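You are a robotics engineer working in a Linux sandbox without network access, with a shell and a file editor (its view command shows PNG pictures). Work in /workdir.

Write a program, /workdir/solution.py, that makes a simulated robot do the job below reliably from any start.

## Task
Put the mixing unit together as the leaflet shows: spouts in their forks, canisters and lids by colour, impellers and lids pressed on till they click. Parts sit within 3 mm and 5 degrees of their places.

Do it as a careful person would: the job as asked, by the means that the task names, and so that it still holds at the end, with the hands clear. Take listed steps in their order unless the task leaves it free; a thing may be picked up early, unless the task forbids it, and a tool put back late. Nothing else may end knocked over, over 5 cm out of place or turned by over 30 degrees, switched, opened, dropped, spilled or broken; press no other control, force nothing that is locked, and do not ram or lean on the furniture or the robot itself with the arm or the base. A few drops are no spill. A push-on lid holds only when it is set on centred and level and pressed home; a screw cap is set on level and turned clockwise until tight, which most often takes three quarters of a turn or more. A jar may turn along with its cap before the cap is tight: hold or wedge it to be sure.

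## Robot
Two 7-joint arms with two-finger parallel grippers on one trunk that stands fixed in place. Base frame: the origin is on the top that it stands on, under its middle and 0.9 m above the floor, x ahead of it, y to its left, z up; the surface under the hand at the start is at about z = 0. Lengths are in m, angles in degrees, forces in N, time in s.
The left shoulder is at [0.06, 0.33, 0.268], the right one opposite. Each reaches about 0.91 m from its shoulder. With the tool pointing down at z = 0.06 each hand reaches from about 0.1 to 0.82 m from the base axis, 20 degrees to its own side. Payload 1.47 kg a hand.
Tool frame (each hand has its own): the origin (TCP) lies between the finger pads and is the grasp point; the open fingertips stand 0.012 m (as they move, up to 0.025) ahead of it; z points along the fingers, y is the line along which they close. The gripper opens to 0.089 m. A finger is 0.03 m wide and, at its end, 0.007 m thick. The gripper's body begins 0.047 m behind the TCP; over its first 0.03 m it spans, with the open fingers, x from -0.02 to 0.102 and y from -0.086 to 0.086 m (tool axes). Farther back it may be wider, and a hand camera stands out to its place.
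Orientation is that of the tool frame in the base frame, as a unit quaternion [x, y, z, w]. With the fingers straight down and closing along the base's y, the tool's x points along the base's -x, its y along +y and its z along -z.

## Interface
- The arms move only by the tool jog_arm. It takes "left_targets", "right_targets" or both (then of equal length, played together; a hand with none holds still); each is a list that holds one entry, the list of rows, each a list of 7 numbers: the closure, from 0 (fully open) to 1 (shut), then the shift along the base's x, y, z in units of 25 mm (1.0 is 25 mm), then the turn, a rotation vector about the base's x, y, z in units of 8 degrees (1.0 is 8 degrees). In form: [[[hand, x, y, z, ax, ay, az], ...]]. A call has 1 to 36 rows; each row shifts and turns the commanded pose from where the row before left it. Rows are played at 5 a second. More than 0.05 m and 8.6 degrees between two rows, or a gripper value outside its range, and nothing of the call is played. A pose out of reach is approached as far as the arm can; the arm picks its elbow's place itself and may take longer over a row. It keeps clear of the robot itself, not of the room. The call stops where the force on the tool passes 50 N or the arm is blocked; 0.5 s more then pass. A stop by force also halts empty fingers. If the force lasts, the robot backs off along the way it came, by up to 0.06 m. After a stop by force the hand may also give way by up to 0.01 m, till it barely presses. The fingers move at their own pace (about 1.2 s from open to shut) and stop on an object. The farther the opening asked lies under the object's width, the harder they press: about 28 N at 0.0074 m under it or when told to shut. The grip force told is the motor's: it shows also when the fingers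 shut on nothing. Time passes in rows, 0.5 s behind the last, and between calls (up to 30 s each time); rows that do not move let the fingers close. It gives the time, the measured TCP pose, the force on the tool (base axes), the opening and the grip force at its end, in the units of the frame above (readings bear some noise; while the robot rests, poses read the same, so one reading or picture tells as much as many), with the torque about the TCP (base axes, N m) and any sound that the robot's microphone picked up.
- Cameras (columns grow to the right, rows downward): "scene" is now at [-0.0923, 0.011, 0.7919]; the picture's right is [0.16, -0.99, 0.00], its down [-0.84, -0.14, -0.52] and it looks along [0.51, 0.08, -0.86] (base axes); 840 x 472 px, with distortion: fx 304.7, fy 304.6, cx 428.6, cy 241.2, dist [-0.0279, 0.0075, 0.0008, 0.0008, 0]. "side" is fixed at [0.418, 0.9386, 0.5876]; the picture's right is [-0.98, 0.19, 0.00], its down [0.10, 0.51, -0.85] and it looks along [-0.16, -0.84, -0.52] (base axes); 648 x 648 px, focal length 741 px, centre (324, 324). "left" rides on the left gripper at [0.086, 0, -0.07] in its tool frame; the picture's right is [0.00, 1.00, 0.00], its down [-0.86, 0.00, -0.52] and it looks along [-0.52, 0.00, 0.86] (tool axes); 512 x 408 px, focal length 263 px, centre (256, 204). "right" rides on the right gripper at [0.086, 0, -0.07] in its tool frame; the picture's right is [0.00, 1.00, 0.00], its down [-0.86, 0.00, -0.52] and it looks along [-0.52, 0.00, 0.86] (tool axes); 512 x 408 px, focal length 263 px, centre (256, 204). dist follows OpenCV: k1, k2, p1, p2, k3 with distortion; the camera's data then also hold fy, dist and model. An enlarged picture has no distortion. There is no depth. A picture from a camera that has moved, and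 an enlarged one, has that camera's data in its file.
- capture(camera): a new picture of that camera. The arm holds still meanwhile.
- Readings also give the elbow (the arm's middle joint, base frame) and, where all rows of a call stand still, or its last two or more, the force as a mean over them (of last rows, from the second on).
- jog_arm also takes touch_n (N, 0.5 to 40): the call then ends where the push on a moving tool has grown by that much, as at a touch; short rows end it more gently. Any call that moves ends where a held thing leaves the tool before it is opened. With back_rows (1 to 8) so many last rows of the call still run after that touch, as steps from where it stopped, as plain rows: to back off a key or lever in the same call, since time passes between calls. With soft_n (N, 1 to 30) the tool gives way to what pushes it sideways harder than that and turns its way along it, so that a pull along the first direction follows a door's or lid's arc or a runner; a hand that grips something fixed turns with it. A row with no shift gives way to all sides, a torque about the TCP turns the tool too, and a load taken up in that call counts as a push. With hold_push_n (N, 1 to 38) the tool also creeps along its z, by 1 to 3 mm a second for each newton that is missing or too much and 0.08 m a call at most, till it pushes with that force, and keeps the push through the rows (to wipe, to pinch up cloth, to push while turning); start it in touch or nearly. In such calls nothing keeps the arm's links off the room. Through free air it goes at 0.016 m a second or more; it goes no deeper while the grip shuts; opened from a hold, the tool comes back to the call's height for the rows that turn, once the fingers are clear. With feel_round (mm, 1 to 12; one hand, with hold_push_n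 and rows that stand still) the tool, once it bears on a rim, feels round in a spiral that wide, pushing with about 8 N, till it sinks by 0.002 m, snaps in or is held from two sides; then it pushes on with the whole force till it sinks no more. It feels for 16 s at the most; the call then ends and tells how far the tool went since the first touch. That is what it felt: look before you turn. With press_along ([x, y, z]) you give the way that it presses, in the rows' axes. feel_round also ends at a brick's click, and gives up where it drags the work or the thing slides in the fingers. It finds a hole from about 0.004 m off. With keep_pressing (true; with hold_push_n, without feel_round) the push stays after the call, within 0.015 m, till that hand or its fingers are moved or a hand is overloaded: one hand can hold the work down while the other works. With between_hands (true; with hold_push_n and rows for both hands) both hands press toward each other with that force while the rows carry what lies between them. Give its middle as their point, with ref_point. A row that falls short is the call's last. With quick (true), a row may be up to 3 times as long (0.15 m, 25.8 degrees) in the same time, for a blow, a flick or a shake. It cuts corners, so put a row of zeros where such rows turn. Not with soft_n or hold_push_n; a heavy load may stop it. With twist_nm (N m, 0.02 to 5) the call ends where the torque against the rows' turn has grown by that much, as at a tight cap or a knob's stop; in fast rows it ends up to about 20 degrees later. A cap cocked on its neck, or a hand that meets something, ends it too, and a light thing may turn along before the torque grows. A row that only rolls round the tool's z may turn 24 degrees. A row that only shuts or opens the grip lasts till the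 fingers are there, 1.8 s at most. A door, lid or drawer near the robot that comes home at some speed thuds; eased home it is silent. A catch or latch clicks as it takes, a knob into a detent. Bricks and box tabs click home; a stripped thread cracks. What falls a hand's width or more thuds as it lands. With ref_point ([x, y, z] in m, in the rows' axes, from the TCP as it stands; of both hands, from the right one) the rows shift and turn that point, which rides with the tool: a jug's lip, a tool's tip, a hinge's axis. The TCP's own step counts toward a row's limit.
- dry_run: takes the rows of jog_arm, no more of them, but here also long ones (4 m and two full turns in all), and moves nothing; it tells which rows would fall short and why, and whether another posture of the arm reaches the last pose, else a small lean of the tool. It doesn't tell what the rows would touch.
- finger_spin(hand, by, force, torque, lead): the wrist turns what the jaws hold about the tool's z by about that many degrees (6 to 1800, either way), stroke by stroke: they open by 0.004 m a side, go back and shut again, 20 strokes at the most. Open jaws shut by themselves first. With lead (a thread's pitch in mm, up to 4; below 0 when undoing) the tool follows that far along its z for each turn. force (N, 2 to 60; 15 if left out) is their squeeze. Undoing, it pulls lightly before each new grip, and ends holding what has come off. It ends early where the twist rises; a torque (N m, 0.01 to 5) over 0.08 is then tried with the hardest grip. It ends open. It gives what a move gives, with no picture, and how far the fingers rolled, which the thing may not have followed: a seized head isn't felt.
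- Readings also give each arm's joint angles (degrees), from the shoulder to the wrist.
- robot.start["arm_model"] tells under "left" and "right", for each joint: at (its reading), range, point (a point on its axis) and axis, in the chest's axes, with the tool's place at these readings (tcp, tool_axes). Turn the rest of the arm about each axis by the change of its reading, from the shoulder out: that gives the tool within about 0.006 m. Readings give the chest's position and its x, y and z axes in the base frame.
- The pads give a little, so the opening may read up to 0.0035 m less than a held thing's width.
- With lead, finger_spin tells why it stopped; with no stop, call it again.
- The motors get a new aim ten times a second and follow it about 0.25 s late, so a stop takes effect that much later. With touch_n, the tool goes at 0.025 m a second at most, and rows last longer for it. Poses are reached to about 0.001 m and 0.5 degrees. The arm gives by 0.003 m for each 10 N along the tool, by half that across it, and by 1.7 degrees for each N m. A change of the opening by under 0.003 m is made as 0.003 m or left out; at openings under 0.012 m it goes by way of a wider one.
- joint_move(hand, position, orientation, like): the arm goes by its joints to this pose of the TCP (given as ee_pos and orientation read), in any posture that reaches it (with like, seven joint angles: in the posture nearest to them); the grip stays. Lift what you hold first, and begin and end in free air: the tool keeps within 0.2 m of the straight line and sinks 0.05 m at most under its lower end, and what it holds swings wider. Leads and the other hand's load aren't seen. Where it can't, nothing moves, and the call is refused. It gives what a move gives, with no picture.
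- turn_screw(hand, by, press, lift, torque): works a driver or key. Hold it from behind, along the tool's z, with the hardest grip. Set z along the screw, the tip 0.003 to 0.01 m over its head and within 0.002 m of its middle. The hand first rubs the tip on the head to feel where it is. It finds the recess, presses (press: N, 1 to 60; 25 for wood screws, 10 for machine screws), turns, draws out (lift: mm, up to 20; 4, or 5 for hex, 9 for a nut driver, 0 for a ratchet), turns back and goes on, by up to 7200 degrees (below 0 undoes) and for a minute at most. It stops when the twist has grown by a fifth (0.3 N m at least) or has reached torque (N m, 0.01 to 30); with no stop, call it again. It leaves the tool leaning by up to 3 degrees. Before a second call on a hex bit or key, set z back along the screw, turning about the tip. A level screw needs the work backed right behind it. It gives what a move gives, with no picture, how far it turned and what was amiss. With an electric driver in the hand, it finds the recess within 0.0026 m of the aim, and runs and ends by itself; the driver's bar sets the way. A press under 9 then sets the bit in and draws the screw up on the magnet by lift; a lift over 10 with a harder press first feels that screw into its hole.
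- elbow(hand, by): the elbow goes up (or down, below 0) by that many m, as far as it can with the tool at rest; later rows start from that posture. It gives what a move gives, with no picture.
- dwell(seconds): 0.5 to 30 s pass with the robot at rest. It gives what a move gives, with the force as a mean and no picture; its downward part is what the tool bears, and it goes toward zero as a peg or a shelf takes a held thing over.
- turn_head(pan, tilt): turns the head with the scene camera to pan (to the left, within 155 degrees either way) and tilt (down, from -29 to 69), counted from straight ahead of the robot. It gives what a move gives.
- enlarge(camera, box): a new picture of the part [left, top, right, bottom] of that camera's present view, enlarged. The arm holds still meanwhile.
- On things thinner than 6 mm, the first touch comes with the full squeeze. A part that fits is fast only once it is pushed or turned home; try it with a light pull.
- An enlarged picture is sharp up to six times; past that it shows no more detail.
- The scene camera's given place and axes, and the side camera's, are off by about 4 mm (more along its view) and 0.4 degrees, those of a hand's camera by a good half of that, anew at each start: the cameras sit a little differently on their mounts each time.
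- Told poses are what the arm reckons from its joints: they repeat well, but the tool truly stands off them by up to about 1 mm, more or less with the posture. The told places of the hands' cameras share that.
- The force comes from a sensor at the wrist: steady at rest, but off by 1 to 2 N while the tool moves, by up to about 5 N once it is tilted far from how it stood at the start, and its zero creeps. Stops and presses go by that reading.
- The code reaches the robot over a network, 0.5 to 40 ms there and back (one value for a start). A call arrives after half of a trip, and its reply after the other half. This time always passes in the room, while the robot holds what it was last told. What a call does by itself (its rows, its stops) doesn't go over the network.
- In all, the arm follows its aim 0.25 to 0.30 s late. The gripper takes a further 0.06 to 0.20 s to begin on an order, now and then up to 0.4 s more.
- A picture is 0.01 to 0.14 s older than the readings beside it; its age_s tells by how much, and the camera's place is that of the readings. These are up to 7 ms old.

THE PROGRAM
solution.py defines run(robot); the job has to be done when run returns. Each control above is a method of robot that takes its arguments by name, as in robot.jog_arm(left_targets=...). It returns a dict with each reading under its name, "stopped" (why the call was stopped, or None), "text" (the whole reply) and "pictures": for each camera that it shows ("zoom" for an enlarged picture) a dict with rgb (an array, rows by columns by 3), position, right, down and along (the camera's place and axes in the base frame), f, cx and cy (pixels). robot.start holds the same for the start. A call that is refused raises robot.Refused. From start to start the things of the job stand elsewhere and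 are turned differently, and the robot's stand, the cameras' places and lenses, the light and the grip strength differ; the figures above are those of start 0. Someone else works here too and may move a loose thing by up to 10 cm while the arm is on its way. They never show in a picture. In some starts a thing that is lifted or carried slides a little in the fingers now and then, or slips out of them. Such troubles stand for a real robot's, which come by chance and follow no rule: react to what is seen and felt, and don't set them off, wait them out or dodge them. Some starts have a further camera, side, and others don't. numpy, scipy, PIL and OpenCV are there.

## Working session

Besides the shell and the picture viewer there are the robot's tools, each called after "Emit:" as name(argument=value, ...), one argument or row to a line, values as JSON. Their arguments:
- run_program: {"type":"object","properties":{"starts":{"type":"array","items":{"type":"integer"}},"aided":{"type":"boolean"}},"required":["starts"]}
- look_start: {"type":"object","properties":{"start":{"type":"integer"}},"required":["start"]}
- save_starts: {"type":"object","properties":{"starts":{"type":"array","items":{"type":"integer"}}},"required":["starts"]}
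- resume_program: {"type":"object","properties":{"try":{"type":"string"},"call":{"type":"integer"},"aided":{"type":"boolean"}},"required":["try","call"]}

Start 0 reads:
time: 0.0
left_ee_pos: [0.4296, 0.1712, 0.2981]
left_orientation: [0.001, 1.0, 0.001, 0.0]
left_wrist_force: [0.0, 0.0, 0.0]
left_wrist_torque: [0.0, 0.0, 0.0]
left_finger_gap: 0.0889
left_finger_force: 0.1
left_joint angles: [82.5, -24.8, -49.5, 120.0, -19.1, 77.5, -139.9]
left_elbow: [0.0879, 0.4261, 0.5479]
right_ee_pos: [0.3647, -0.1429, 0.3872]
right_orientation: [0.0, 1.0, 0.0, 0.0]
right_wrist_force: [0.0, 0.0, 0.0]
right_wrist_torque: [0.0, 0.0, 0.0]
right_finger_gap: 0.0889
right_finger_force: 0.0
right_joint angles: [63.3, -24.7, -23.6, 112.3, -9.7, 90.6, -138.5]
right_elbow: [0.043, -0.41, 0.5539]
chest position: [0.0, -0.0, 0.2681]
chest axes: [[1.0, 0.0, 0.0], [0.0, 1.0, 0.0], [0.0, 0.0, 1.0]]
head pan, tilt: [9.2, 58.8]
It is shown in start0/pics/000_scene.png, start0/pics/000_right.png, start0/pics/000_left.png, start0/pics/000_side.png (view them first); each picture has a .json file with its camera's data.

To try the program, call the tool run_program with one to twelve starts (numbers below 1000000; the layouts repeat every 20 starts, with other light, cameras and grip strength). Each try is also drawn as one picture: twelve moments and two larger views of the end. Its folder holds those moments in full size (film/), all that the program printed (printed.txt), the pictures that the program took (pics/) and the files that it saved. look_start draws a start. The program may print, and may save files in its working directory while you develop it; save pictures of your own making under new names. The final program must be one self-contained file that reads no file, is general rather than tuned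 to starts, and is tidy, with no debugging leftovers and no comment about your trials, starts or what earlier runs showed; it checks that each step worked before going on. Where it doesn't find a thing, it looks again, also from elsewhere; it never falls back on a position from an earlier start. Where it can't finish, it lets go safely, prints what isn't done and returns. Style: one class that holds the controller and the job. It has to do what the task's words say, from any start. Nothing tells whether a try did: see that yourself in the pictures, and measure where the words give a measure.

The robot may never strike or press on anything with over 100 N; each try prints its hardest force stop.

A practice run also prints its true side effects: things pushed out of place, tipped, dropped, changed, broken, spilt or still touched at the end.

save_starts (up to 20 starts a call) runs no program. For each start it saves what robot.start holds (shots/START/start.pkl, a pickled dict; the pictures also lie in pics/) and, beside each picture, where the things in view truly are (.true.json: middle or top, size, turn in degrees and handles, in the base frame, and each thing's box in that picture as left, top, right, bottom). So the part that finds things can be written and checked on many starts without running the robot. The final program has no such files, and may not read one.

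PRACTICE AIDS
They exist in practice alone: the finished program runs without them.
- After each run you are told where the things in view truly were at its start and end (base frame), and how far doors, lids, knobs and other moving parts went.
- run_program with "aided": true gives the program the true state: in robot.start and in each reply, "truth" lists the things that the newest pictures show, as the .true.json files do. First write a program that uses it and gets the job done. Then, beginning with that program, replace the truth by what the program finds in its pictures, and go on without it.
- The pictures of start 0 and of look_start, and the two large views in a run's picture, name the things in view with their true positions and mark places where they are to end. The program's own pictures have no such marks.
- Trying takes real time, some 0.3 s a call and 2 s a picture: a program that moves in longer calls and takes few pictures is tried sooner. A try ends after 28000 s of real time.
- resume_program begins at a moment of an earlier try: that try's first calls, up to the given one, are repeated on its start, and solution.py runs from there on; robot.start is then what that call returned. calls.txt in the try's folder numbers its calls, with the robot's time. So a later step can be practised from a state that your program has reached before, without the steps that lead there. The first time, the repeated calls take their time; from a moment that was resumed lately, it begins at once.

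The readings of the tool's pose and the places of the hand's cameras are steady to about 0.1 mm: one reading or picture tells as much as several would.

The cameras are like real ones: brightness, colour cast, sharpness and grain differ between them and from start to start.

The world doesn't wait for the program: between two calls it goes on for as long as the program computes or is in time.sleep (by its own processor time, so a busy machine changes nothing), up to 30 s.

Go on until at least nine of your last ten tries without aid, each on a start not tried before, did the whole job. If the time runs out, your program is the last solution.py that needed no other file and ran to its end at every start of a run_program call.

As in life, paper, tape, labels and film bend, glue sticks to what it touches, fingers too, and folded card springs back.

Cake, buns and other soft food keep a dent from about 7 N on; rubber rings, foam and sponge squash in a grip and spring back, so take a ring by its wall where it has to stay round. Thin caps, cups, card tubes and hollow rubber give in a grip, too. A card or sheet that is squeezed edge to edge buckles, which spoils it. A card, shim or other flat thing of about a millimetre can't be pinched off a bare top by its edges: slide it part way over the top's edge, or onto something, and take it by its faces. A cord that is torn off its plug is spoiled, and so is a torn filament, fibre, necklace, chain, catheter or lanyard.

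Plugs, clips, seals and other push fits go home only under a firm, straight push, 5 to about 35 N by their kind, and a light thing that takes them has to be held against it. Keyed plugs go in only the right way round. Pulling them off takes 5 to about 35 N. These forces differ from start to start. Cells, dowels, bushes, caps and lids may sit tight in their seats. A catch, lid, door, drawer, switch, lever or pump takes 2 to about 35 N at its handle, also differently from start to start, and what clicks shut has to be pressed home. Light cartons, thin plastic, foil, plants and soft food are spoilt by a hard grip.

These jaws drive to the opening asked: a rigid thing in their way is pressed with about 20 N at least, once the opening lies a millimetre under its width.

```bash
cd /workdir; ls -laR . | head -50; cat start0/pics/*.json; nproc; free -g; python3 -c "import cv2, scipy, numpy; print(cv2.__version__, scipy.__version__, numpy.__version__)"; python3 --version
```

```text
.:
total 16
drwxr-xr-x  4 agent agent 4096 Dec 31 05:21 .
drwxr-xr-x 22 root  root  4096 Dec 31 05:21 ..
drwxr-xr-x  2 agent agent 4096 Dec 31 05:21 pics
drwxr-xr-x  3 agent agent 4096 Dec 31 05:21 start0

./pics:
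total 8
drwxr-xr-x 2 agent agent 4096 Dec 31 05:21 .
drwxr-xr-x 4 agent agent 4096 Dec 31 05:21 ..

./start0:
total 12
drwxr-xr-x 3 agent agent 4096 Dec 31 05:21 .
drwxr-xr-x 4 agent agent 4096 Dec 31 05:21 ..
drwxr-xr-x 2 agent agent 4096 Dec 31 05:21 pics

./start0/pics:
total 1876
drwxr-xr-x 2 agent agent   4096 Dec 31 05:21 .
drwxr-xr-x 3 agent agent   4096 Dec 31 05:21 ..
-rw-r--r-- 1 agent agent    195 Jan  1  1970 000_left.json
-rw-r--r-- 1 agent agent 317492 Jan  1  1970 000_left.png
-rw-r--r-- 1 agent agent    196 Jan  1  1970 000_right.json
-rw-r--r-- 1 agent agent 342597 Jan  1  1970 000_right.png
-rw-r--r-- 1 agent agent    276 Jan  1  1970 000_scene.json
-rw-r--r-- 1 agent agent 553920 Jan  1  1970 000_scene.png
-rw-r--r-- 1 agent agent    195 Jan  1  1970 000_side.json
-rw-r--r-- 1 agent agent 674137 Jan  1  1970 000_side.png
{"position": [0.3445, 0.1705, 0.3688], "right": [0.0011, 1.0, 0.0001], "down": [0.8566, -0.001, 0.5161], "along": [0.5161, -0.0005, -0.8566], "f": 263.1, "cx": 256.0, "cy": 204.0, "age_s": 0.025}{"position": [0.2787, -0.1422, 0.4581], "right": [-0.0004, 1.0, -0.0018], "down": [0.8561, 0.0012, 0.517], "along": [0.517, -0.0013, -0.8561], "f": 263.1, "cx": 256.0, "cy": 204.0, "age_s": 0.027}{"position": [-0.0923, 0.011, 0.7919], "right": [0.1593, -0.9872, 0.0], "down": [-0.8449, -0.1364, -0.5173], "along": [0.5107, 0.0824, -0.8558], "f": 304.7, "cx": 428.6, "cy": 241.2, "fy": 304.6, "dist": [-0.0279, 0.0075, 0.0008, 0.0008, 0], "model": "radial", "age_s": 0.022}{"position": [0.418, 0.9386, 0.5876], "right": [-0.9825, 0.1861, 0.0], "down": [0.0968, 0.511, -0.8541], "along": [-0.159, -0.8392, -0.5201], "f": 741.0, "cx": 324.0, "cy": 324.0, "age_s": 0.053}2
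               total        used        free      shared  buff/cache   available
Mem:               3           0           3           0           0           3
Swap:              0           0           0
4.12.0 1.16.1 2.3.5
Python 3.13.15
```

View /workdir/start0/pics/000_scene.png

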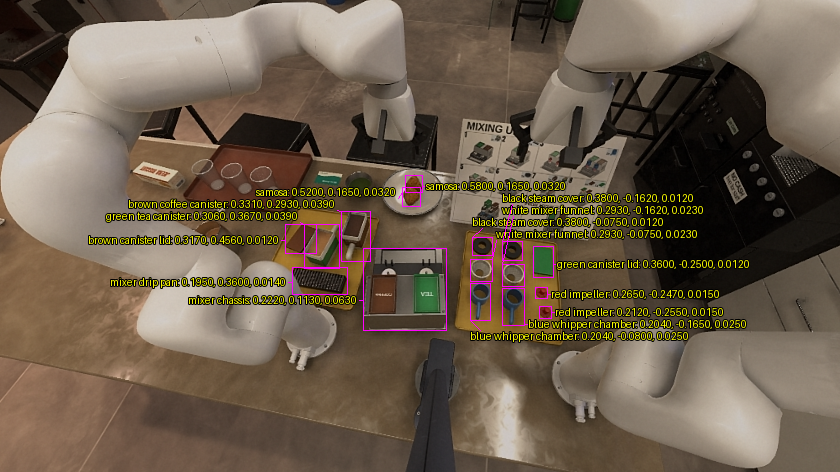

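View /workdir/start0/pics/000_right.png

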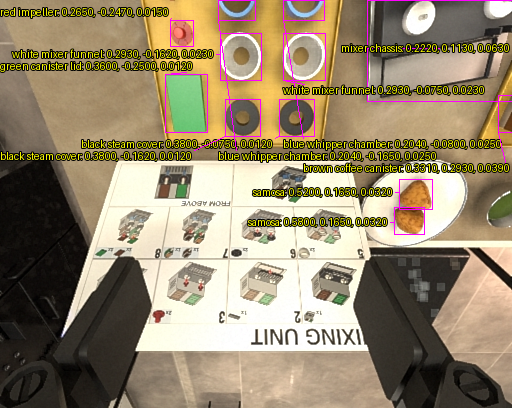

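View /workdir/start0/pics/000_left.png

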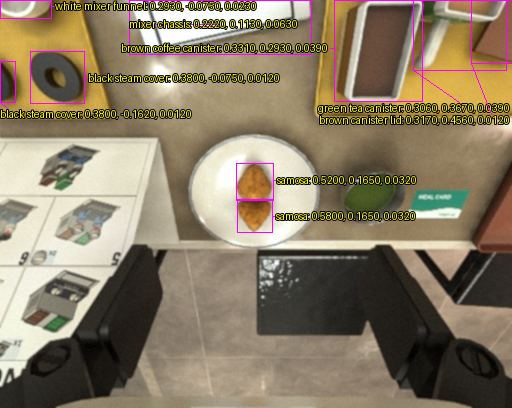

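View /workdir/start0/pics/000_side.png

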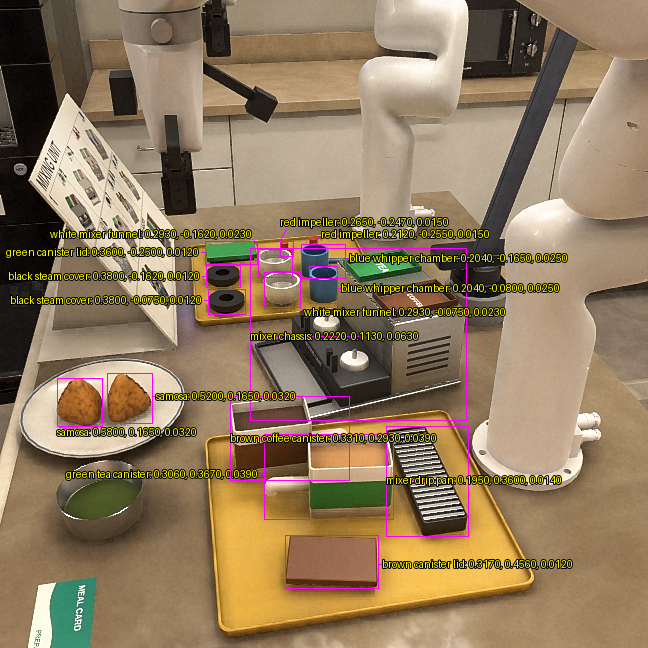

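Emit:
save_starts(
  starts=[0,1,2,3,4,5,6,7,8,9,10,11,12,13,14,15,16,17,18,19],
)

```text
shots/0: start.pkl, pics/000_scene.true.json, pics/000_right.true.json, pics/000_left.true.json, pics/000_side.true.json
shots/1: start.pkl, pics/000_scene.true.json, pics/000_right.true.json, pics/000_left.true.json, pics/000_side.true.json
shots/2: start.pkl, pics/000_scene.true.json, pics/000_right.true.json, pics/000_left.true.json, pics/000_side.true.json
shots/3: start.pkl, pics/000_scene.true.json, pics/000_right.true.json, pics/000_left.true.json, pics/000_side.true.json
shots/4: start.pkl, pics/000_scene.true.json, pics/000_right.true.json, pics/000_left.true.json, pics/000_side.true.json
shots/5: start.pkl, pics/000_scene.true.json, pics/000_right.true.json, pics/000_left.true.json, pics/000_side.true.json
shots/6: start.pkl, pics/000_scene.true.json, pics/000_right.true.json, pics/000_left.true.json, pics/000_side.true.json
shots/7: start.pkl, pics/000_scene.true.json, pics/000_right.true.json, pics/000_left.true.json, pics/000_side.true.json
shots/8: start.pkl, pics/000_scene.true.json, pics/000_right.true.json, pics/000_left.true.json, pics/000_side.true.json
shots/9: start.pkl, pics/000_scene.true.json, pics/000_right.true.json, pics/000_left.true.json, pics/000_side.true.json
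shots/10: start.pkl, pics/000_scene.true.json, pics/000_right.true.json, pics/000_left.true.json, pics/000_side.true.json
shots/11: start.pkl, pics/000_scene.true.json, pics/000_right.true.json, pics/000_left.true.json, pics/000_side.true.json
shots/12: start.pkl, pics/000_scene.true.json, pics/000_right.true.json, pics/000_left.true.json, pics/000_side.true.json
shots/13: start.pkl, pics/000_scene.true.json, pics/000_right.true.json, pics/000_left.true.json, pics/000_side.true.json
shots/14: start.pkl, pics/000_scene.true.json, pics/000_right.true.json, pics/000_left.true.json, pics/000_side.true.json
shots/15: start.pkl, pics/000_scene.true.json, pics/000_right.true.json, pics/000_left.true.json, pics/000_side.true.json
shots/16: start.pkl, pics/000_scene.true.json, pics/000_right.true.json, pics/000_left.true.json, pics/000_side.true.json
shots/17: start.pkl, pics/000_scene.true.json, pics/000_right.true.json, pics/000_left.true.json, pics/000_side.true.json
shots/18: start.pkl, pics/000_scene.true.json, pics/000_right.true.json, pics/000_left.true.json, pics/000_side.true.json
shots/19: start.pkl, pics/000_scene.true.json, pics/000_right.true.json, pics/000_left.true.json, pics/000_side.true.json
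```

```bash
cd /workdir; cat > solution.py <<'E'
import numpy as np
def run(robot):
    s=robot.start
    for k,v in s.items():
        if k!='pictures': print(k,':',v)
    print([m for m in dir(robot) if not m.startswith('_')])
    # move arms away
    r=robot.jog_arm(right_targets=[[[0,-0.5,-1.5,0,0,0,0]]*8], left_targets=[[[0,-0.5,1.5,0.5,0,0,0]]*8])
    print(r['text']); print(r.keys(), r['pictures'].keys())
    r=robot.capture(camera='scene')
    r=robot.enlarge(camera='scene',box=[440,110,640,240])
    print(r['text']); print({k:(v if k!='rgb' else v.shape) for k,v in r['pictures']['zoom'].items()})
    for b in ([450,115,545,180],[535,125,630,190],[445,165,540,230],[530,175,625,240],[350,235,460,340],[445,225,570,345],[265,200,385,305]):
        robot.enlarge(camera='scene',box=b)
E
```

```text
(no output)
```

Emit:
run_program(
  starts=[0],
  aided=true,
)

```text
start 0: the program ran to its end; ended at 3 s after 10 calls; force stops 0; side effects: none; picture: runs/002_start0/film.png
truly, at the start (base frame, m): mixer chassis middle [0.222, 0.113, 0.063], turned 101.0 degrees; mixer drip pan middle [0.195, 0.36, 0.014], turned -90.0 degrees; blue whipper chamber middle [0.204, -0.08, 0.025], turned -90.0 degrees; white mixer funnel middle [0.293, -0.075, 0.023], turned -90.0 degrees; black steam cover middle [0.38, -0.075, 0.012], turned -90.0 degrees; green tea canister middle [0.306, 0.367, 0.039], turned 82.0 degrees; blue whipper chamber middle [0.204, -0.165, 0.025], turned -90.0 degrees; white mixer funnel middle [0.293, -0.162, 0.023], turned -90.0 degrees; black steam cover middle [0.38, -0.162, 0.012], turned -90.0 degrees; brown coffee canister middle [0.331, 0.293, 0.039], turned -90.0 degrees; red impeller middle [0.212, -0.255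, 0.015], turned -45.0 degrees; green canister lid middle [0.36, -0.25, 0.012], turned -90.0 degrees; red impeller middle [0.265, -0.247, 0.015], turned -90.0 degrees; brown canister lid middle [0.317, 0.456, 0.012], turned 77.0 degrees; samosa middle [0.52, 0.165, 0.032], turned 90.0 degrees; samosa middle [0.58, 0.165, 0.032], turned -90.0 degrees
truly, at the end (base frame, m): mixer chassis middle [0.222, 0.113, 0.063], turned 101.0 degrees; mixer drip pan middle [0.195, 0.36, 0.014], turned -90.0 degrees; blue whipper chamber middle [0.204, -0.08, 0.025], turned -90.0 degrees; white mixer funnel middle [0.293, -0.075, 0.023], turned -90.0 degrees; black steam cover middle [0.38, -0.075, 0.012], turned -90.0 degrees; green tea canister middle [0.306, 0.367, 0.039], turned 82.0 degrees; blue whipper chamber middle [0.204, -0.165, 0.025], turned -90.0 degrees; white mixer funnel middle [0.293, -0.162, 0.023], turned -90.0 degrees; black steam cover middle [0.38, -0.162, 0.012], turned -90.0 degrees; brown coffee canister middle [0.331, 0.293, 0.039], turned -90.0 degrees; red impeller middle [0.212, -0.255, 0.015], turned -45.0 degrees; green canister lid middle [0.36, -0.25, 0.012], turned -90.0 degrees; red impeller middle [0.265, -0.247, 0.015], turned -90.0 degrees; brown canister lid middle [0.317, 0.456, 0.012], turned 77.0 degrees; yellow canister tray middle [0.28, 0.38, 0.006], turned -90.0 degrees; chai glass middle [0.477, 0.626, 0.048], turned 90.0 degrees
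: {'at': [63.34, -24.74, -23.63, 112.27, -9.7, 90.61, -138.45], 'range': [[-175.0, 175.0], [-116.0, 118.0], [-175.0, 175.0], [-3.0, 181.0], [-175.0, 175.0], [-95.0, 178.0], [-175.0, 175.0]], 'point': [[0.06, -0.33, 0.0], [0.06, -0.33, 0.0], [0.005, -0.4396, 0.2661], [0.0434, -0.41, 0.2863], [0.3077, -0.193, 0.3663], [0.3077, -0.193, 0.3663], [0.3646, -0.1427, 0.2693]], 'axis': [[0.0, 0.0, 1.0], [-0.8937, 0.4487, 0.0], [-0.1878, -0.374, 0.9082], [-0.6554, 0.7364, 0.1677], [0.7482, 0.6634, 0.0105], [-0.6635, 0.7482, -0.0007], [0.0003, -0.0007, -1.0]], 'slides': [False, False, False, False, False, False, False], 'tcp': [0.3646, -0.1428, 0.1195], 'tool_axes': [[-1.0, -0.0003, -0.0003], [-0.0003, 1.0, -0.0007], [0.0003, -0.0007, -1.0]]}}
['Refused', 'start']
time: 2.9
left_ee_pos: [0.3293, 0.4713, 0.3981]
left_orientation: [0.001, 1.0, 0.001, -0.001]
left_wrist_force: [-0.1, -0.1, -0.2]
left_wrist_torque: [0.03, -0.02, 0.0]
left_finger_gap: 0.0889
left_finger_force: 0.0
left_joint angles: [57.0, -58.2, -39.9, 114.0, -36.2, 112.5, -162.4]
left_elbow: [-0.036, 0.5389, 0.4571]
right_ee_pos: [0.2646, -0.4424, 0.3874]
right_orientation: [0.0, 1.0, -0.001, 0.0]
right_wrist_force: [-0.1, 0.0, -0.2]
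right_wrist_torque: [-0.02, -0.01, 0.0]
right_finger_gap: 0.0889
right_finger_force: 0.1
right_joint angles: [47.0, -64.9, -30.3, 124.2, -30.1, 114.1, -160.3]
right_elbow: [-0.0891, -0.5282, 0.4331]
left joints allow a turn about the tool's z of: [50.0, -360.0]
right joints allow a turn about the tool's z of: [360.0, -70.0]
chest position: [0.0, -0.0, 0.2681]
chest axes: [[1.0, 0.0, 0.0], [0.0, 1.0, 0.0], [0.0, 0.0, 1.0]]
head pan, tilt: [9.2, 58.8]
dict_keys(['stopped', 'text', 'time', 'left_ee_pos', 'left_orientation', 'left_wrist_force', 'left_wrist_torque', 'left_finger_gap', 'left_finger_force', 'left_joint angles', 'left_elbow', 'right_ee_pos', 'right_orientation', 'right_wrist_force', 'right_wrist_torque', 'right_finger_gap', 'right_finger_force', 'right_joint angles', 'right_elbow', "left joints allow a turn about the tool's z of", "right joints allow a turn about the tool's z of", 'chest position', 'chest axes', 'head pan, tilt', 'truth', 'pictures']) dict_keys([])
3.59 times; it has an f, cx and cy of its own
{'position': array([-0.0923,  0.0109,  0.7919]), 'right': array([ 0.1593, -0.9872,  0.    ]), 'down': array([-0.8449, -0.1364, -0.5173]), 'along': array([ 0.5107,  0.0824, -0.8558]), 'f': 1093.4, 'cx': 14.6, 'cy': 478.7, 'age_s': 0.028, 'rgb': (475, 840, 3)}
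```

```bash
cd /workdir; ls -R runs | head -80; cat runs/002_start0/printed.txt | head -c 9000; cat runs/002_start0/calls.txt; cat shots/0/pics/000_scene.true.json
```

```text
runs:
002_start0

runs/002_start0:
calls.txt
film
film.png
pics
printed.txt
solution.py

runs/002_start0/film:
00_0s.png
01_0s.png
02_0s.png
03_3s.png
04_3s.png
05_3s.png
06_3s.png
07_3s.png
08_3s.png
09_3s.png
10_3s.png
11_3s.png

runs/002_start0/pics:
000_left.json
000_left.png
000_right.json
000_right.png
000_scene.json
000_scene.png
000_side.json
000_side.png
002_scene.json
002_scene.png
003_zoom.json
003_zoom.png
004_zoom.json
004_zoom.png
005_zoom.json
005_zoom.png
006_zoom.json
006_zoom.png
007_zoom.json
007_zoom.png
008_zoom.json
008_zoom.png
009_zoom.json
009_zoom.png
010_zoom.json
010_zoom.png
stopped : None
text : time: 0.0
left_ee_pos: [0.4296, 0.1712, 0.2981]
left_orientation: [0.001, 1.0, 0.001, 0.0]
left_wrist_force: [0.0, 0.0, 0.0]
left_wrist_torque: [0.0, 0.0, 0.0]
left_finger_gap: 0.0889
left_finger_force: 0.1
left_joint angles: [82.5, -24.8, -49.5, 120.0, -19.1, 77.5, -139.9]
left_elbow: [0.0879, 0.4261, 0.5479]
right_ee_pos: [0.3647, -0.1429, 0.3872]
right_orientation: [0.0, 1.0, 0.0, 0.0]
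right_wrist_force: [0.0, 0.0, 0.0]
right_wrist_torque: [0.0, 0.0, 0.0]
right_finger_gap: 0.0889
right_finger_force: 0.0
right_joint angles: [63.3, -24.7, -23.6, 112.3, -9.7, 90.6, -138.5]
right_elbow: [0.043, -0.41, 0.5539]
chest position: [0.0, -0.0, 0.2681]
chest axes: [[1.0, 0.0, 0.0], [0.0, 1.0, 0.0], [0.0, 0.0, 1.0]]
head pan, tilt: [9.2, 58.8]
time : 0.0
left_ee_pos : [0.4296, 0.1712, 0.2981]
left_orientation : [0.001, 1.0, 0.001, 0.0]
left_wrist_force : [0.0, 0.0, 0.0]
left_wrist_torque : [0.0, 0.0, 0.0]
left_finger_gap : 0.0889
left_finger_force : 0.1
left_joint angles : [82.5, -24.8, -49.5, 120.0, -19.1, 77.5, -139.9]
left_elbow : [0.0879, 0.4261, 0.5479]
right_ee_pos : [0.3647, -0.1429, 0.3872]
right_orientation : [0.0, 1.0, 0.0, 0.0]
right_wrist_force : [0.0, 0.0, 0.0]
right_wrist_torque : [0.0, 0.0, 0.0]
right_finger_gap : 0.0889
right_finger_force : 0.0
right_joint angles : [63.3, -24.7, -23.6, 112.3, -9.7, 90.6, -138.5]
right_elbow : [0.043, -0.41, 0.5539]
chest position : [0.0, -0.0, 0.2681]
chest axes : [[1.0, 0.0, 0.0], [0.0, 1.0, 0.0], [0.0, 0.0, 1.0]]
head pan, tilt : [9.2, 58.8]
truth : [{'name': 'mixer chassis', 'centre': [0.222, 0.113, 0.063], 'size': [0.196, 0.236, 0.125], 'yaw': 101.0, 'tilt': 0, 'foot_top_z': [0.0, 0.125]}, {'name': 'mixer drip pan', 'centre': [0.195, 0.36, 0.014], 'size': [0.15, 0.048, 0.02], 'yaw': -90.0, 'tilt': 0, 'foot_top_z': [0.004, 0.024]}, {'name': 'blue whipper chamber', 'centre': [0.204, -0.08, 0.025], 'size': [0.047, 0.088, 0.042], 'yaw': -90.0, 'tilt': 0, 'foot_top_z': [0.004, 0.046]}, {'name': 'white mixer funnel', 'centre': [0.293, -0.075, 0.023], 'size': [0.056, 0.056, 0.038], 'yaw': -90.0, 'tilt': 0, 'foot_top_z': [0.004, 0.042]}, {'name': 'black steam cover', 'centre': [0.38, -0.075, 0.012], 'size': [0.056, 0.056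, 0.016], 'yaw': -90.0, 'tilt': 0, 'foot_top_z': [0.004, 0.02]}, {'name': 'green tea canister', 'centre': [0.306, 0.367, 0.039], 'size': [0.052, 0.134, 0.07], 'yaw': 82.0, 'tilt': 0, 'foot_top_z': [0.004, 0.074]}, {'name': 'blue whipper chamber', 'centre': [0.204, -0.165, 0.025], 'size': [0.047, 0.088, 0.042], 'yaw': -90.0, 'tilt': 0, 'foot_top_z': [0.004, 0.046]}, {'name': 'white mixer funnel', 'centre': [0.293, -0.162, 0.023], 'size': [0.056, 0.056, 0.038], 'yaw': -90.0, 'tilt': 0, 'foot_top_z': [0.004, 0.042]}, {'name': 'black steam cover', 'centre': [0.38, -0.162, 0.012], 'size': [0.056, 0.056, 0.016], 'yaw': -90.0, 'tilt': 0, 'foot_top_z': [0.004, 0.02]}, {'name': 'brown coffee canister', 'centre': [0.331, 0.293, 0.039], 'size': [0.052, 0.134, 0.07], 'yaw': -90.0, 'tilt': 0, 'foot_top_z': [0.004, 0.074]}, {'name': 'red impeller', 'centre': [0.212, -0.255, 0.015], 'size': [0.031, 0.031, 0.022], 'yaw': -45.0, 'tilt': 0, 'foot_top_z': [0.004, 0.026]}, {'name': 'green canister lid', 'centre': [0.36, -0.25, 0.012], 'size': [0.054, 0.087, 0.015], 'yaw': -90.0, 'tilt': 0, 'foot_top_z': [0.004, 0.019]}, {'name': 'red impeller', 'centre': [0.265, -0.247, 0.015], 'size': [0.031, 0.031, 0.022], 'yaw': -90.0, 'tilt': 0, 'foot_top_z': [0.004, 0.026]}, {'name': 'brown canister lid', 'centre': [0.317, 0.456, 0.012], 'size': [0.054, 0.087, 0.015], 'yaw': 77.0, 'tilt': 0, 'foot_top_z': [0.004, 0.019]}, {'name': 'samosa', 'centre': [0.52, 0.165, 0.032], 'size': [0.057, 0.053, 0.055], 'yaw': 90.0, 'tilt': 0, 'foot_top_z': [0.004, 0.059]}, {'name': 'samosa', 'centre': [0.58, 0.165, 0.032], 'size': [0.057, 0.053, 0.055], 'yaw': -90.0, 'tilt': 0, 'foot_top_z': [0.004, 0.059]}]
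arm_model : {'left': {'at': [82.54, -24.78, -49.48, 120.01, -19.07, 77.47, -139.94], 'range': [[-175.0, 175.0], [-116.0, 118.0], [-175.0, 175.0], [-3.0, 181.0], [-175.0, 175.0], [-95.0, 178.0], [-175.0, 175.0]], 'point': [[0.06, 0.33, 0.0], [0.06, 0.33, 0.0], [0.0441, 0.4518, 0.2661], [0.0877, 0.4262, 0.2804], [0.3718, 0.2199, 0.2771], [0.3718, 0.2199, 0.2771], [0.4298, 0.171, 0.18]], 'axis': [[0.0, 0.0, -1.0], [0.9915, 0.1298, 0.0], [0.0544, -0.4155, -0.9079], [0.5547, 0.7687, -0.3186], [-0.7462, 0.6289, 0.2183], [0.6445, 0.7646, 0.0004], [0.0008, -0.0012, 1.0]], 'slides': [False, False, False, False, False, False, False], 'tcp': [0.4297, 0.1712, 0.0302], 'tool_axes': [[-1.0, 0.0012, 0.0008], [0.0012, 1.0, 0.0012], [-0.0008, 0.0012, -1.0]]}, 'right': {'at': [63.34, -24.74, -23.63, 112.27, -9.7, 90.61, -138.45], 'range': [[-175.0, 175.0], [-116.0, 118.0], [-175.0, 175.0], [-3.0, 181.0], [-175.0, 175.0], [-95.0, 178.0], [-175.0, 175.0]], 'point': [[0.06, -0.33, 0.0], [0.06, -0.33, 0.0], [0.005, -0.4396, 0.2661], [0.0434, -0.41, 0.2863], [0.3077, -0.193, 0.3663], [0.3077, -0.193, 0.3663], [0.3646, -0.1427, 0.2693]], 'axis': [[0.0, 0.0, 1.0], [-0.8937, 0.4487, 0.0], [-0.1878, -0.374, 0.9082], [-0.6554, 0.7364, 0.1677], [0.7482, 0.6634, 0.0105], [-0.6635, 0.7482, -0.0007], [0.0003, -0.0007, -1.0]], 'slides': [False, False, False, False, False, False, False], 'tcp': [0.3646, -0.1428, 0.1195], 'tool_axes': [[-1.0, -0.0003, -0.0003], [-0.0003, 1.0, -0.0007], [0.0003, -0.0007, -1.0]]}}
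['Refused', 'start']
time: 2.9
left_ee_pos: [0.3293, 0.4713, 0.3981]
left_orientation: [0.001, 1.0, 0.001, -0.001]
left_wrist_force: [-0.1, -0.1, -0.2]
left_wrist_torque: [0.03, -0.02, 0.0]
left_finger_gap: 0.0889
left_finger_force: 0.0
left_joint angles: [57.0, -58.2, -39.9, 114.0, -36.2, 112.5, -162.4]
left_elbow: [-0.036, 0.5389, 0.4571]
right_ee_pos: [0.2646, -0.4424, 0.3874]
right_orientation: [0.0, 1.0, -0.001, 0.0]
right_wrist_force: [-0.1, 0.0, -0.2]
right_wrist_torque: [-0.02, -0.01, 0.0]
right_finger_gap: 0.0889
right_finger_force: 0.1
right_joint angles: [47.0, -64.9, -30.3, 124.2, -30.1, 114.1, -160.3]
right_elbow: [-0.0891, -0.5282, 0.4331]
left joints allow a turn about the tool's z of: [50.0, -360.0]
right joints allow a turn about the tool's z of: [360.0, -70.0]
chest position: [0.0, -0.0, 0.2681]
chest axes: [[1.0, 0.0, 0.0], [0.0, 1.0, 0.0], [0.0, 0.0, 1.0]]
head pan, tilt: [9.2, 58.8]
dict_keys(['stopped', 'text', 'time', 'left_ee_pos', 'left_orientation', 'left_wrist_force', 'left_wrist_torque', 'left_finger_gap', 'left_finger_force', 'left_joint angles', 'left_elbow', 'right_ee_pos', 'right_orientation', 'right_wrist_force', 'right_wrist_torque', 'right_finger_gap', 'right_finger_force', 'right_joint angles', 'right_elbow', "left joints allow a turn about the tool's z of", "right joints allow a turn about the tool's z of", 'chest position', 'chest axes', 'head pan, tilt', 'truth', 'pictures']) dict_keys([])
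3.59 times; it has an f, cx and cy of its own
{'position': array([-0.0923,  0.0109,  0.7919]), 'right': array([ 0.1593, -0.9872,  0.    ]), 'down': array([-0.8449, -0.1364, -0.5173]), 'along': array([ 0.5107,  0.0824, -0.8558]), 'f': 1093.4, 'cx': 14.6, 'cy': 478.7, 'age_s': 0.028, 'rgb': (475, 840, 3)}
1 2.9 s jog_arm
2 3.0 s capture
3 3.0 s enlarge
4 3.1 s enlarge
5 3.1 s enlarge
6 3.2 s enlarge
7 3.2 s enlarge
8 3.3 s enlarge
9 3.3 s enlarge
10 3.4 s enlarge
{"time_s": 0.0, "things": [{"name": "mixer chassis", "centre": [0.222, 0.113, 0.063], "size": [0.196, 0.236, 0.125], "yaw": 101.0, "tilt": 0, "foot_top_z": [0.0, 0.125], "box": [363, 248, 446, 330]}, {"name": "mixer drip pan", "centre": [0.195, 0.36, 0.014], "size": [0.15, 0.048, 0.02], "yaw": -90.0, "tilt": 0, "foot_top_z": [0.004, 0.024], "box": [292, 267, 347, 294]}, {"name": "blue whipper chamber", "centre": [0.204, -0.08, 0.025], "size": [0.047, 0.088, 0.042], "yaw": -90.0, "tilt": 0, "foot_top_z": [0.004, 0.046], "box": [470, 283, 490, 320]}, {"name": "white mixer funnel", "centre": [0.293, -0.075, 0.023], "size": [0.056, 0.056, 0.038], "yaw": -90.0, "tilt": 0, "foot_top_z": [0.004, 0.042], "box": [470, 259, 492, 281]}, {"name": "black steam cover", "centre": [0.38, -0.075, 0.012], "size": [0.056, 0.056, 0.016], "yaw": -90.0, "tilt": 0, "foot_top_z": [0.004, 0.02], "box": [472, 237, 492, 255]}, {"name": "green tea canister", "centre": [0.306, 0.367, 0.039], "size": [0.052, 0.134, 0.07], "yaw": 82.0, "tilt": 0, "foot_top_z": [0.004, 0.074], "box": [304, 224, 339, 268]}, {"name": "blue whipper chamber", "centre": [0.204, -0.165, 0.025], "size": [0.047, 0.088, 0.042], "yaw": -90.0, "tilt": 0, "foot_top_z": [0.004, 0.046], "box": [502, 288, 524, 325]}, {"name": "white mixer funnel", "centre": [0.293, -0.162, 0.023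], "size": [0.056, 0.056, 0.038], "yaw": -90.0, "tilt": 0, "foot_top_z": [0.004, 0.042], "box": [502, 264, 524, 286]}, {"name": "black steam cover", "centre": [0.38, -0.162, 0.012], "size": [0.056, 0.056, 0.016], "yaw": -90.0, "tilt": 0, "foot_top_z": [0.004, 0.02], "box": [502, 241, 522, 260]}, {"name": "brown coffee canister", "centre": [0.331, 0.293, 0.039], "size": [0.052, 0.134, 0.07], "yaw": -90.0, "tilt": 0, "foot_top_z": [0.004, 0.074], "box": [341, 211, 370, 261]}, {"name": "red impeller", "centre": [0.212, -0.255, 0.015], "size": [0.031, 0.031, 0.022], "yaw": -45.0, "tilt": 0, "foot_top_z": [0.004, 0.026], "box": [539, 306, 551, 318]}, {"name": "green canister lid", "centre": [0.36, -0.25, 0.012], "size": [0.054, 0.087, 0.015], "yaw": -90.0, "tilt": 0, "foot_top_z": [0.004, 0.019], "box": [533, 246, 553, 277]}, {"name": "red impeller", "centre": [0.265, -0.247, 0.015], "size": [0.031, 0.031, 0.022], "yaw": -90.0, "tilt": 0, "foot_top_z": [0.004, 0.026], "box": [535, 287, 547, 298]}, {"name": "brown canister lid", "centre": [0.317, 0.456, 0.012], "size": [0.054, 0.087, 0.015], "yaw": 77.0, "tilt": 0, "foot_top_z": [0.004, 0.019], "box": [285, 224, 316, 253]}, {"name": "samosa", "centre": [0.52, 0.165, 0.032], "size": [0.057, 0.053, 0.055], "yaw": 90.0, "tilt": 0, "foot_top_z": [0.004, 0.059], "box": [402, 187, 420, 206]}, {"name": "samosa", "centre": [0.58, 0.165, 0.032], "size": [0.057, 0.053, 0.055], "yaw": -90.0, "tilt": 0, "foot_top_z": [0.004, 0.059], "box": [405, 175, 422, 192]}]}
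```

View /workdir/runs/002_start0/film.png

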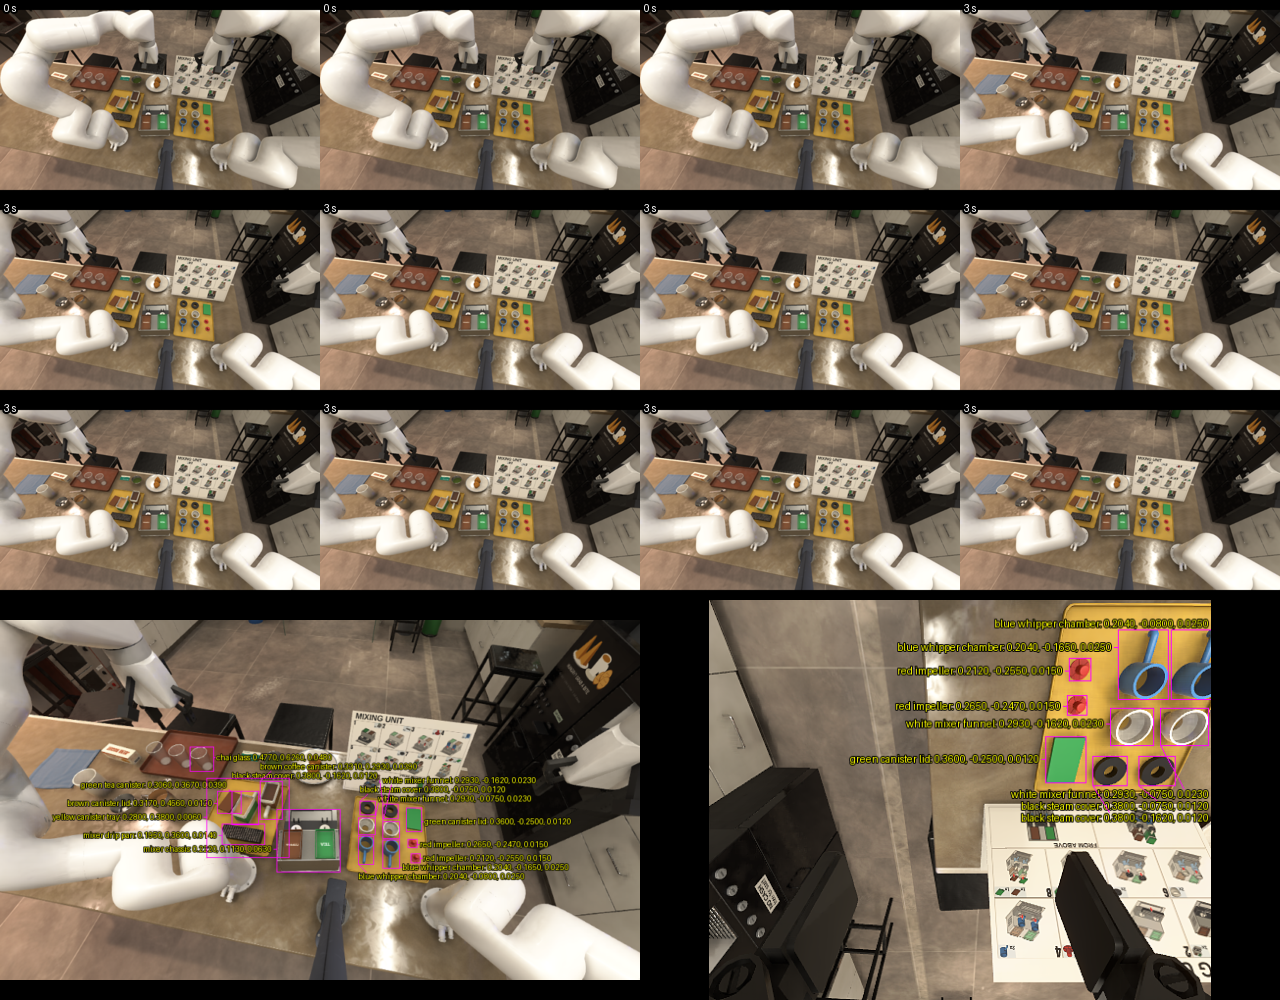

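View /workdir/runs/002_start0/pics/003_zoom.png

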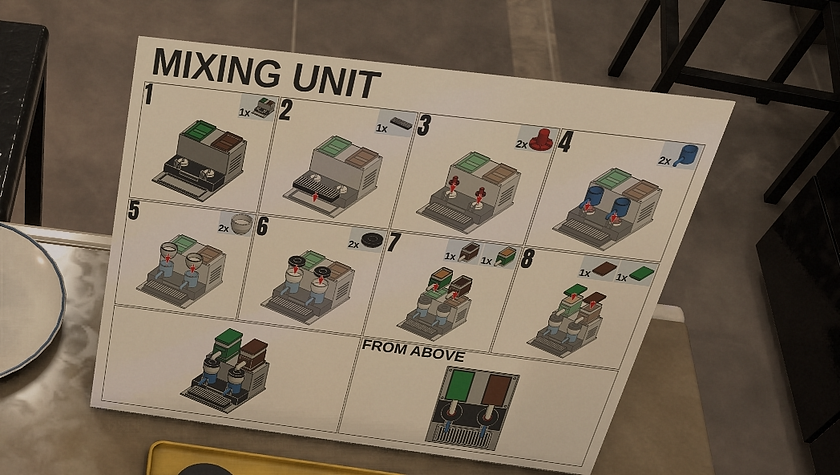

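```bash
cd /workdir; mkdir -p tools tmp; cat > tools/mont.py <<'E'
import sys, cv2, numpy as np
# usage: mont.py out cols scale files...
out=sys.argv[1]; cols=int(sys.argv[2]); sc=float(sys.argv[3]); fs=sys.argv[4:]
ims=[cv2.imread(f) for f in fs]
ims=[cv2.resize(i,None,fx=sc,fy=sc,interpolation=cv2.INTER_AREA if sc<1 else cv2.INTER_CUBIC) for i in ims]
h=max(i.shape[0] for i in ims); w=max(i.shape[1] for i in ims)
rows=(len(ims)+cols-1)//cols
M=np.zeros((rows*h,cols*w,3),np.uint8)
for k,i in enumerate(ims):
    i=i.copy()
    p=fs[k].split('/'); lab=(p[-3] if len(p)>2 else '')+' '+p[-1][:-4]
    cv2.putText(i,lab,(2,12),0,0.4,(0,0,0),3);cv2.putText(i,lab,(2,12),0,0.4,(255,255,255),1)
    M[k//cols*h:k//cols*h+i.shape[0],k%cols*w:k%cols*w+i.shape[1]]=i
cv2.imwrite(out,M)
E
python3 tools/mont.py tmp/a.png 2 1 runs/002_start0/pics/00[4-7]_zoom.png; python3 tools/mont.py tmp/b.png 2 1 runs/002_start0/pics/0{08,09,10}_zoom.png runs/002_start0/pics/002_scene.png
```

```text
(no output)
```

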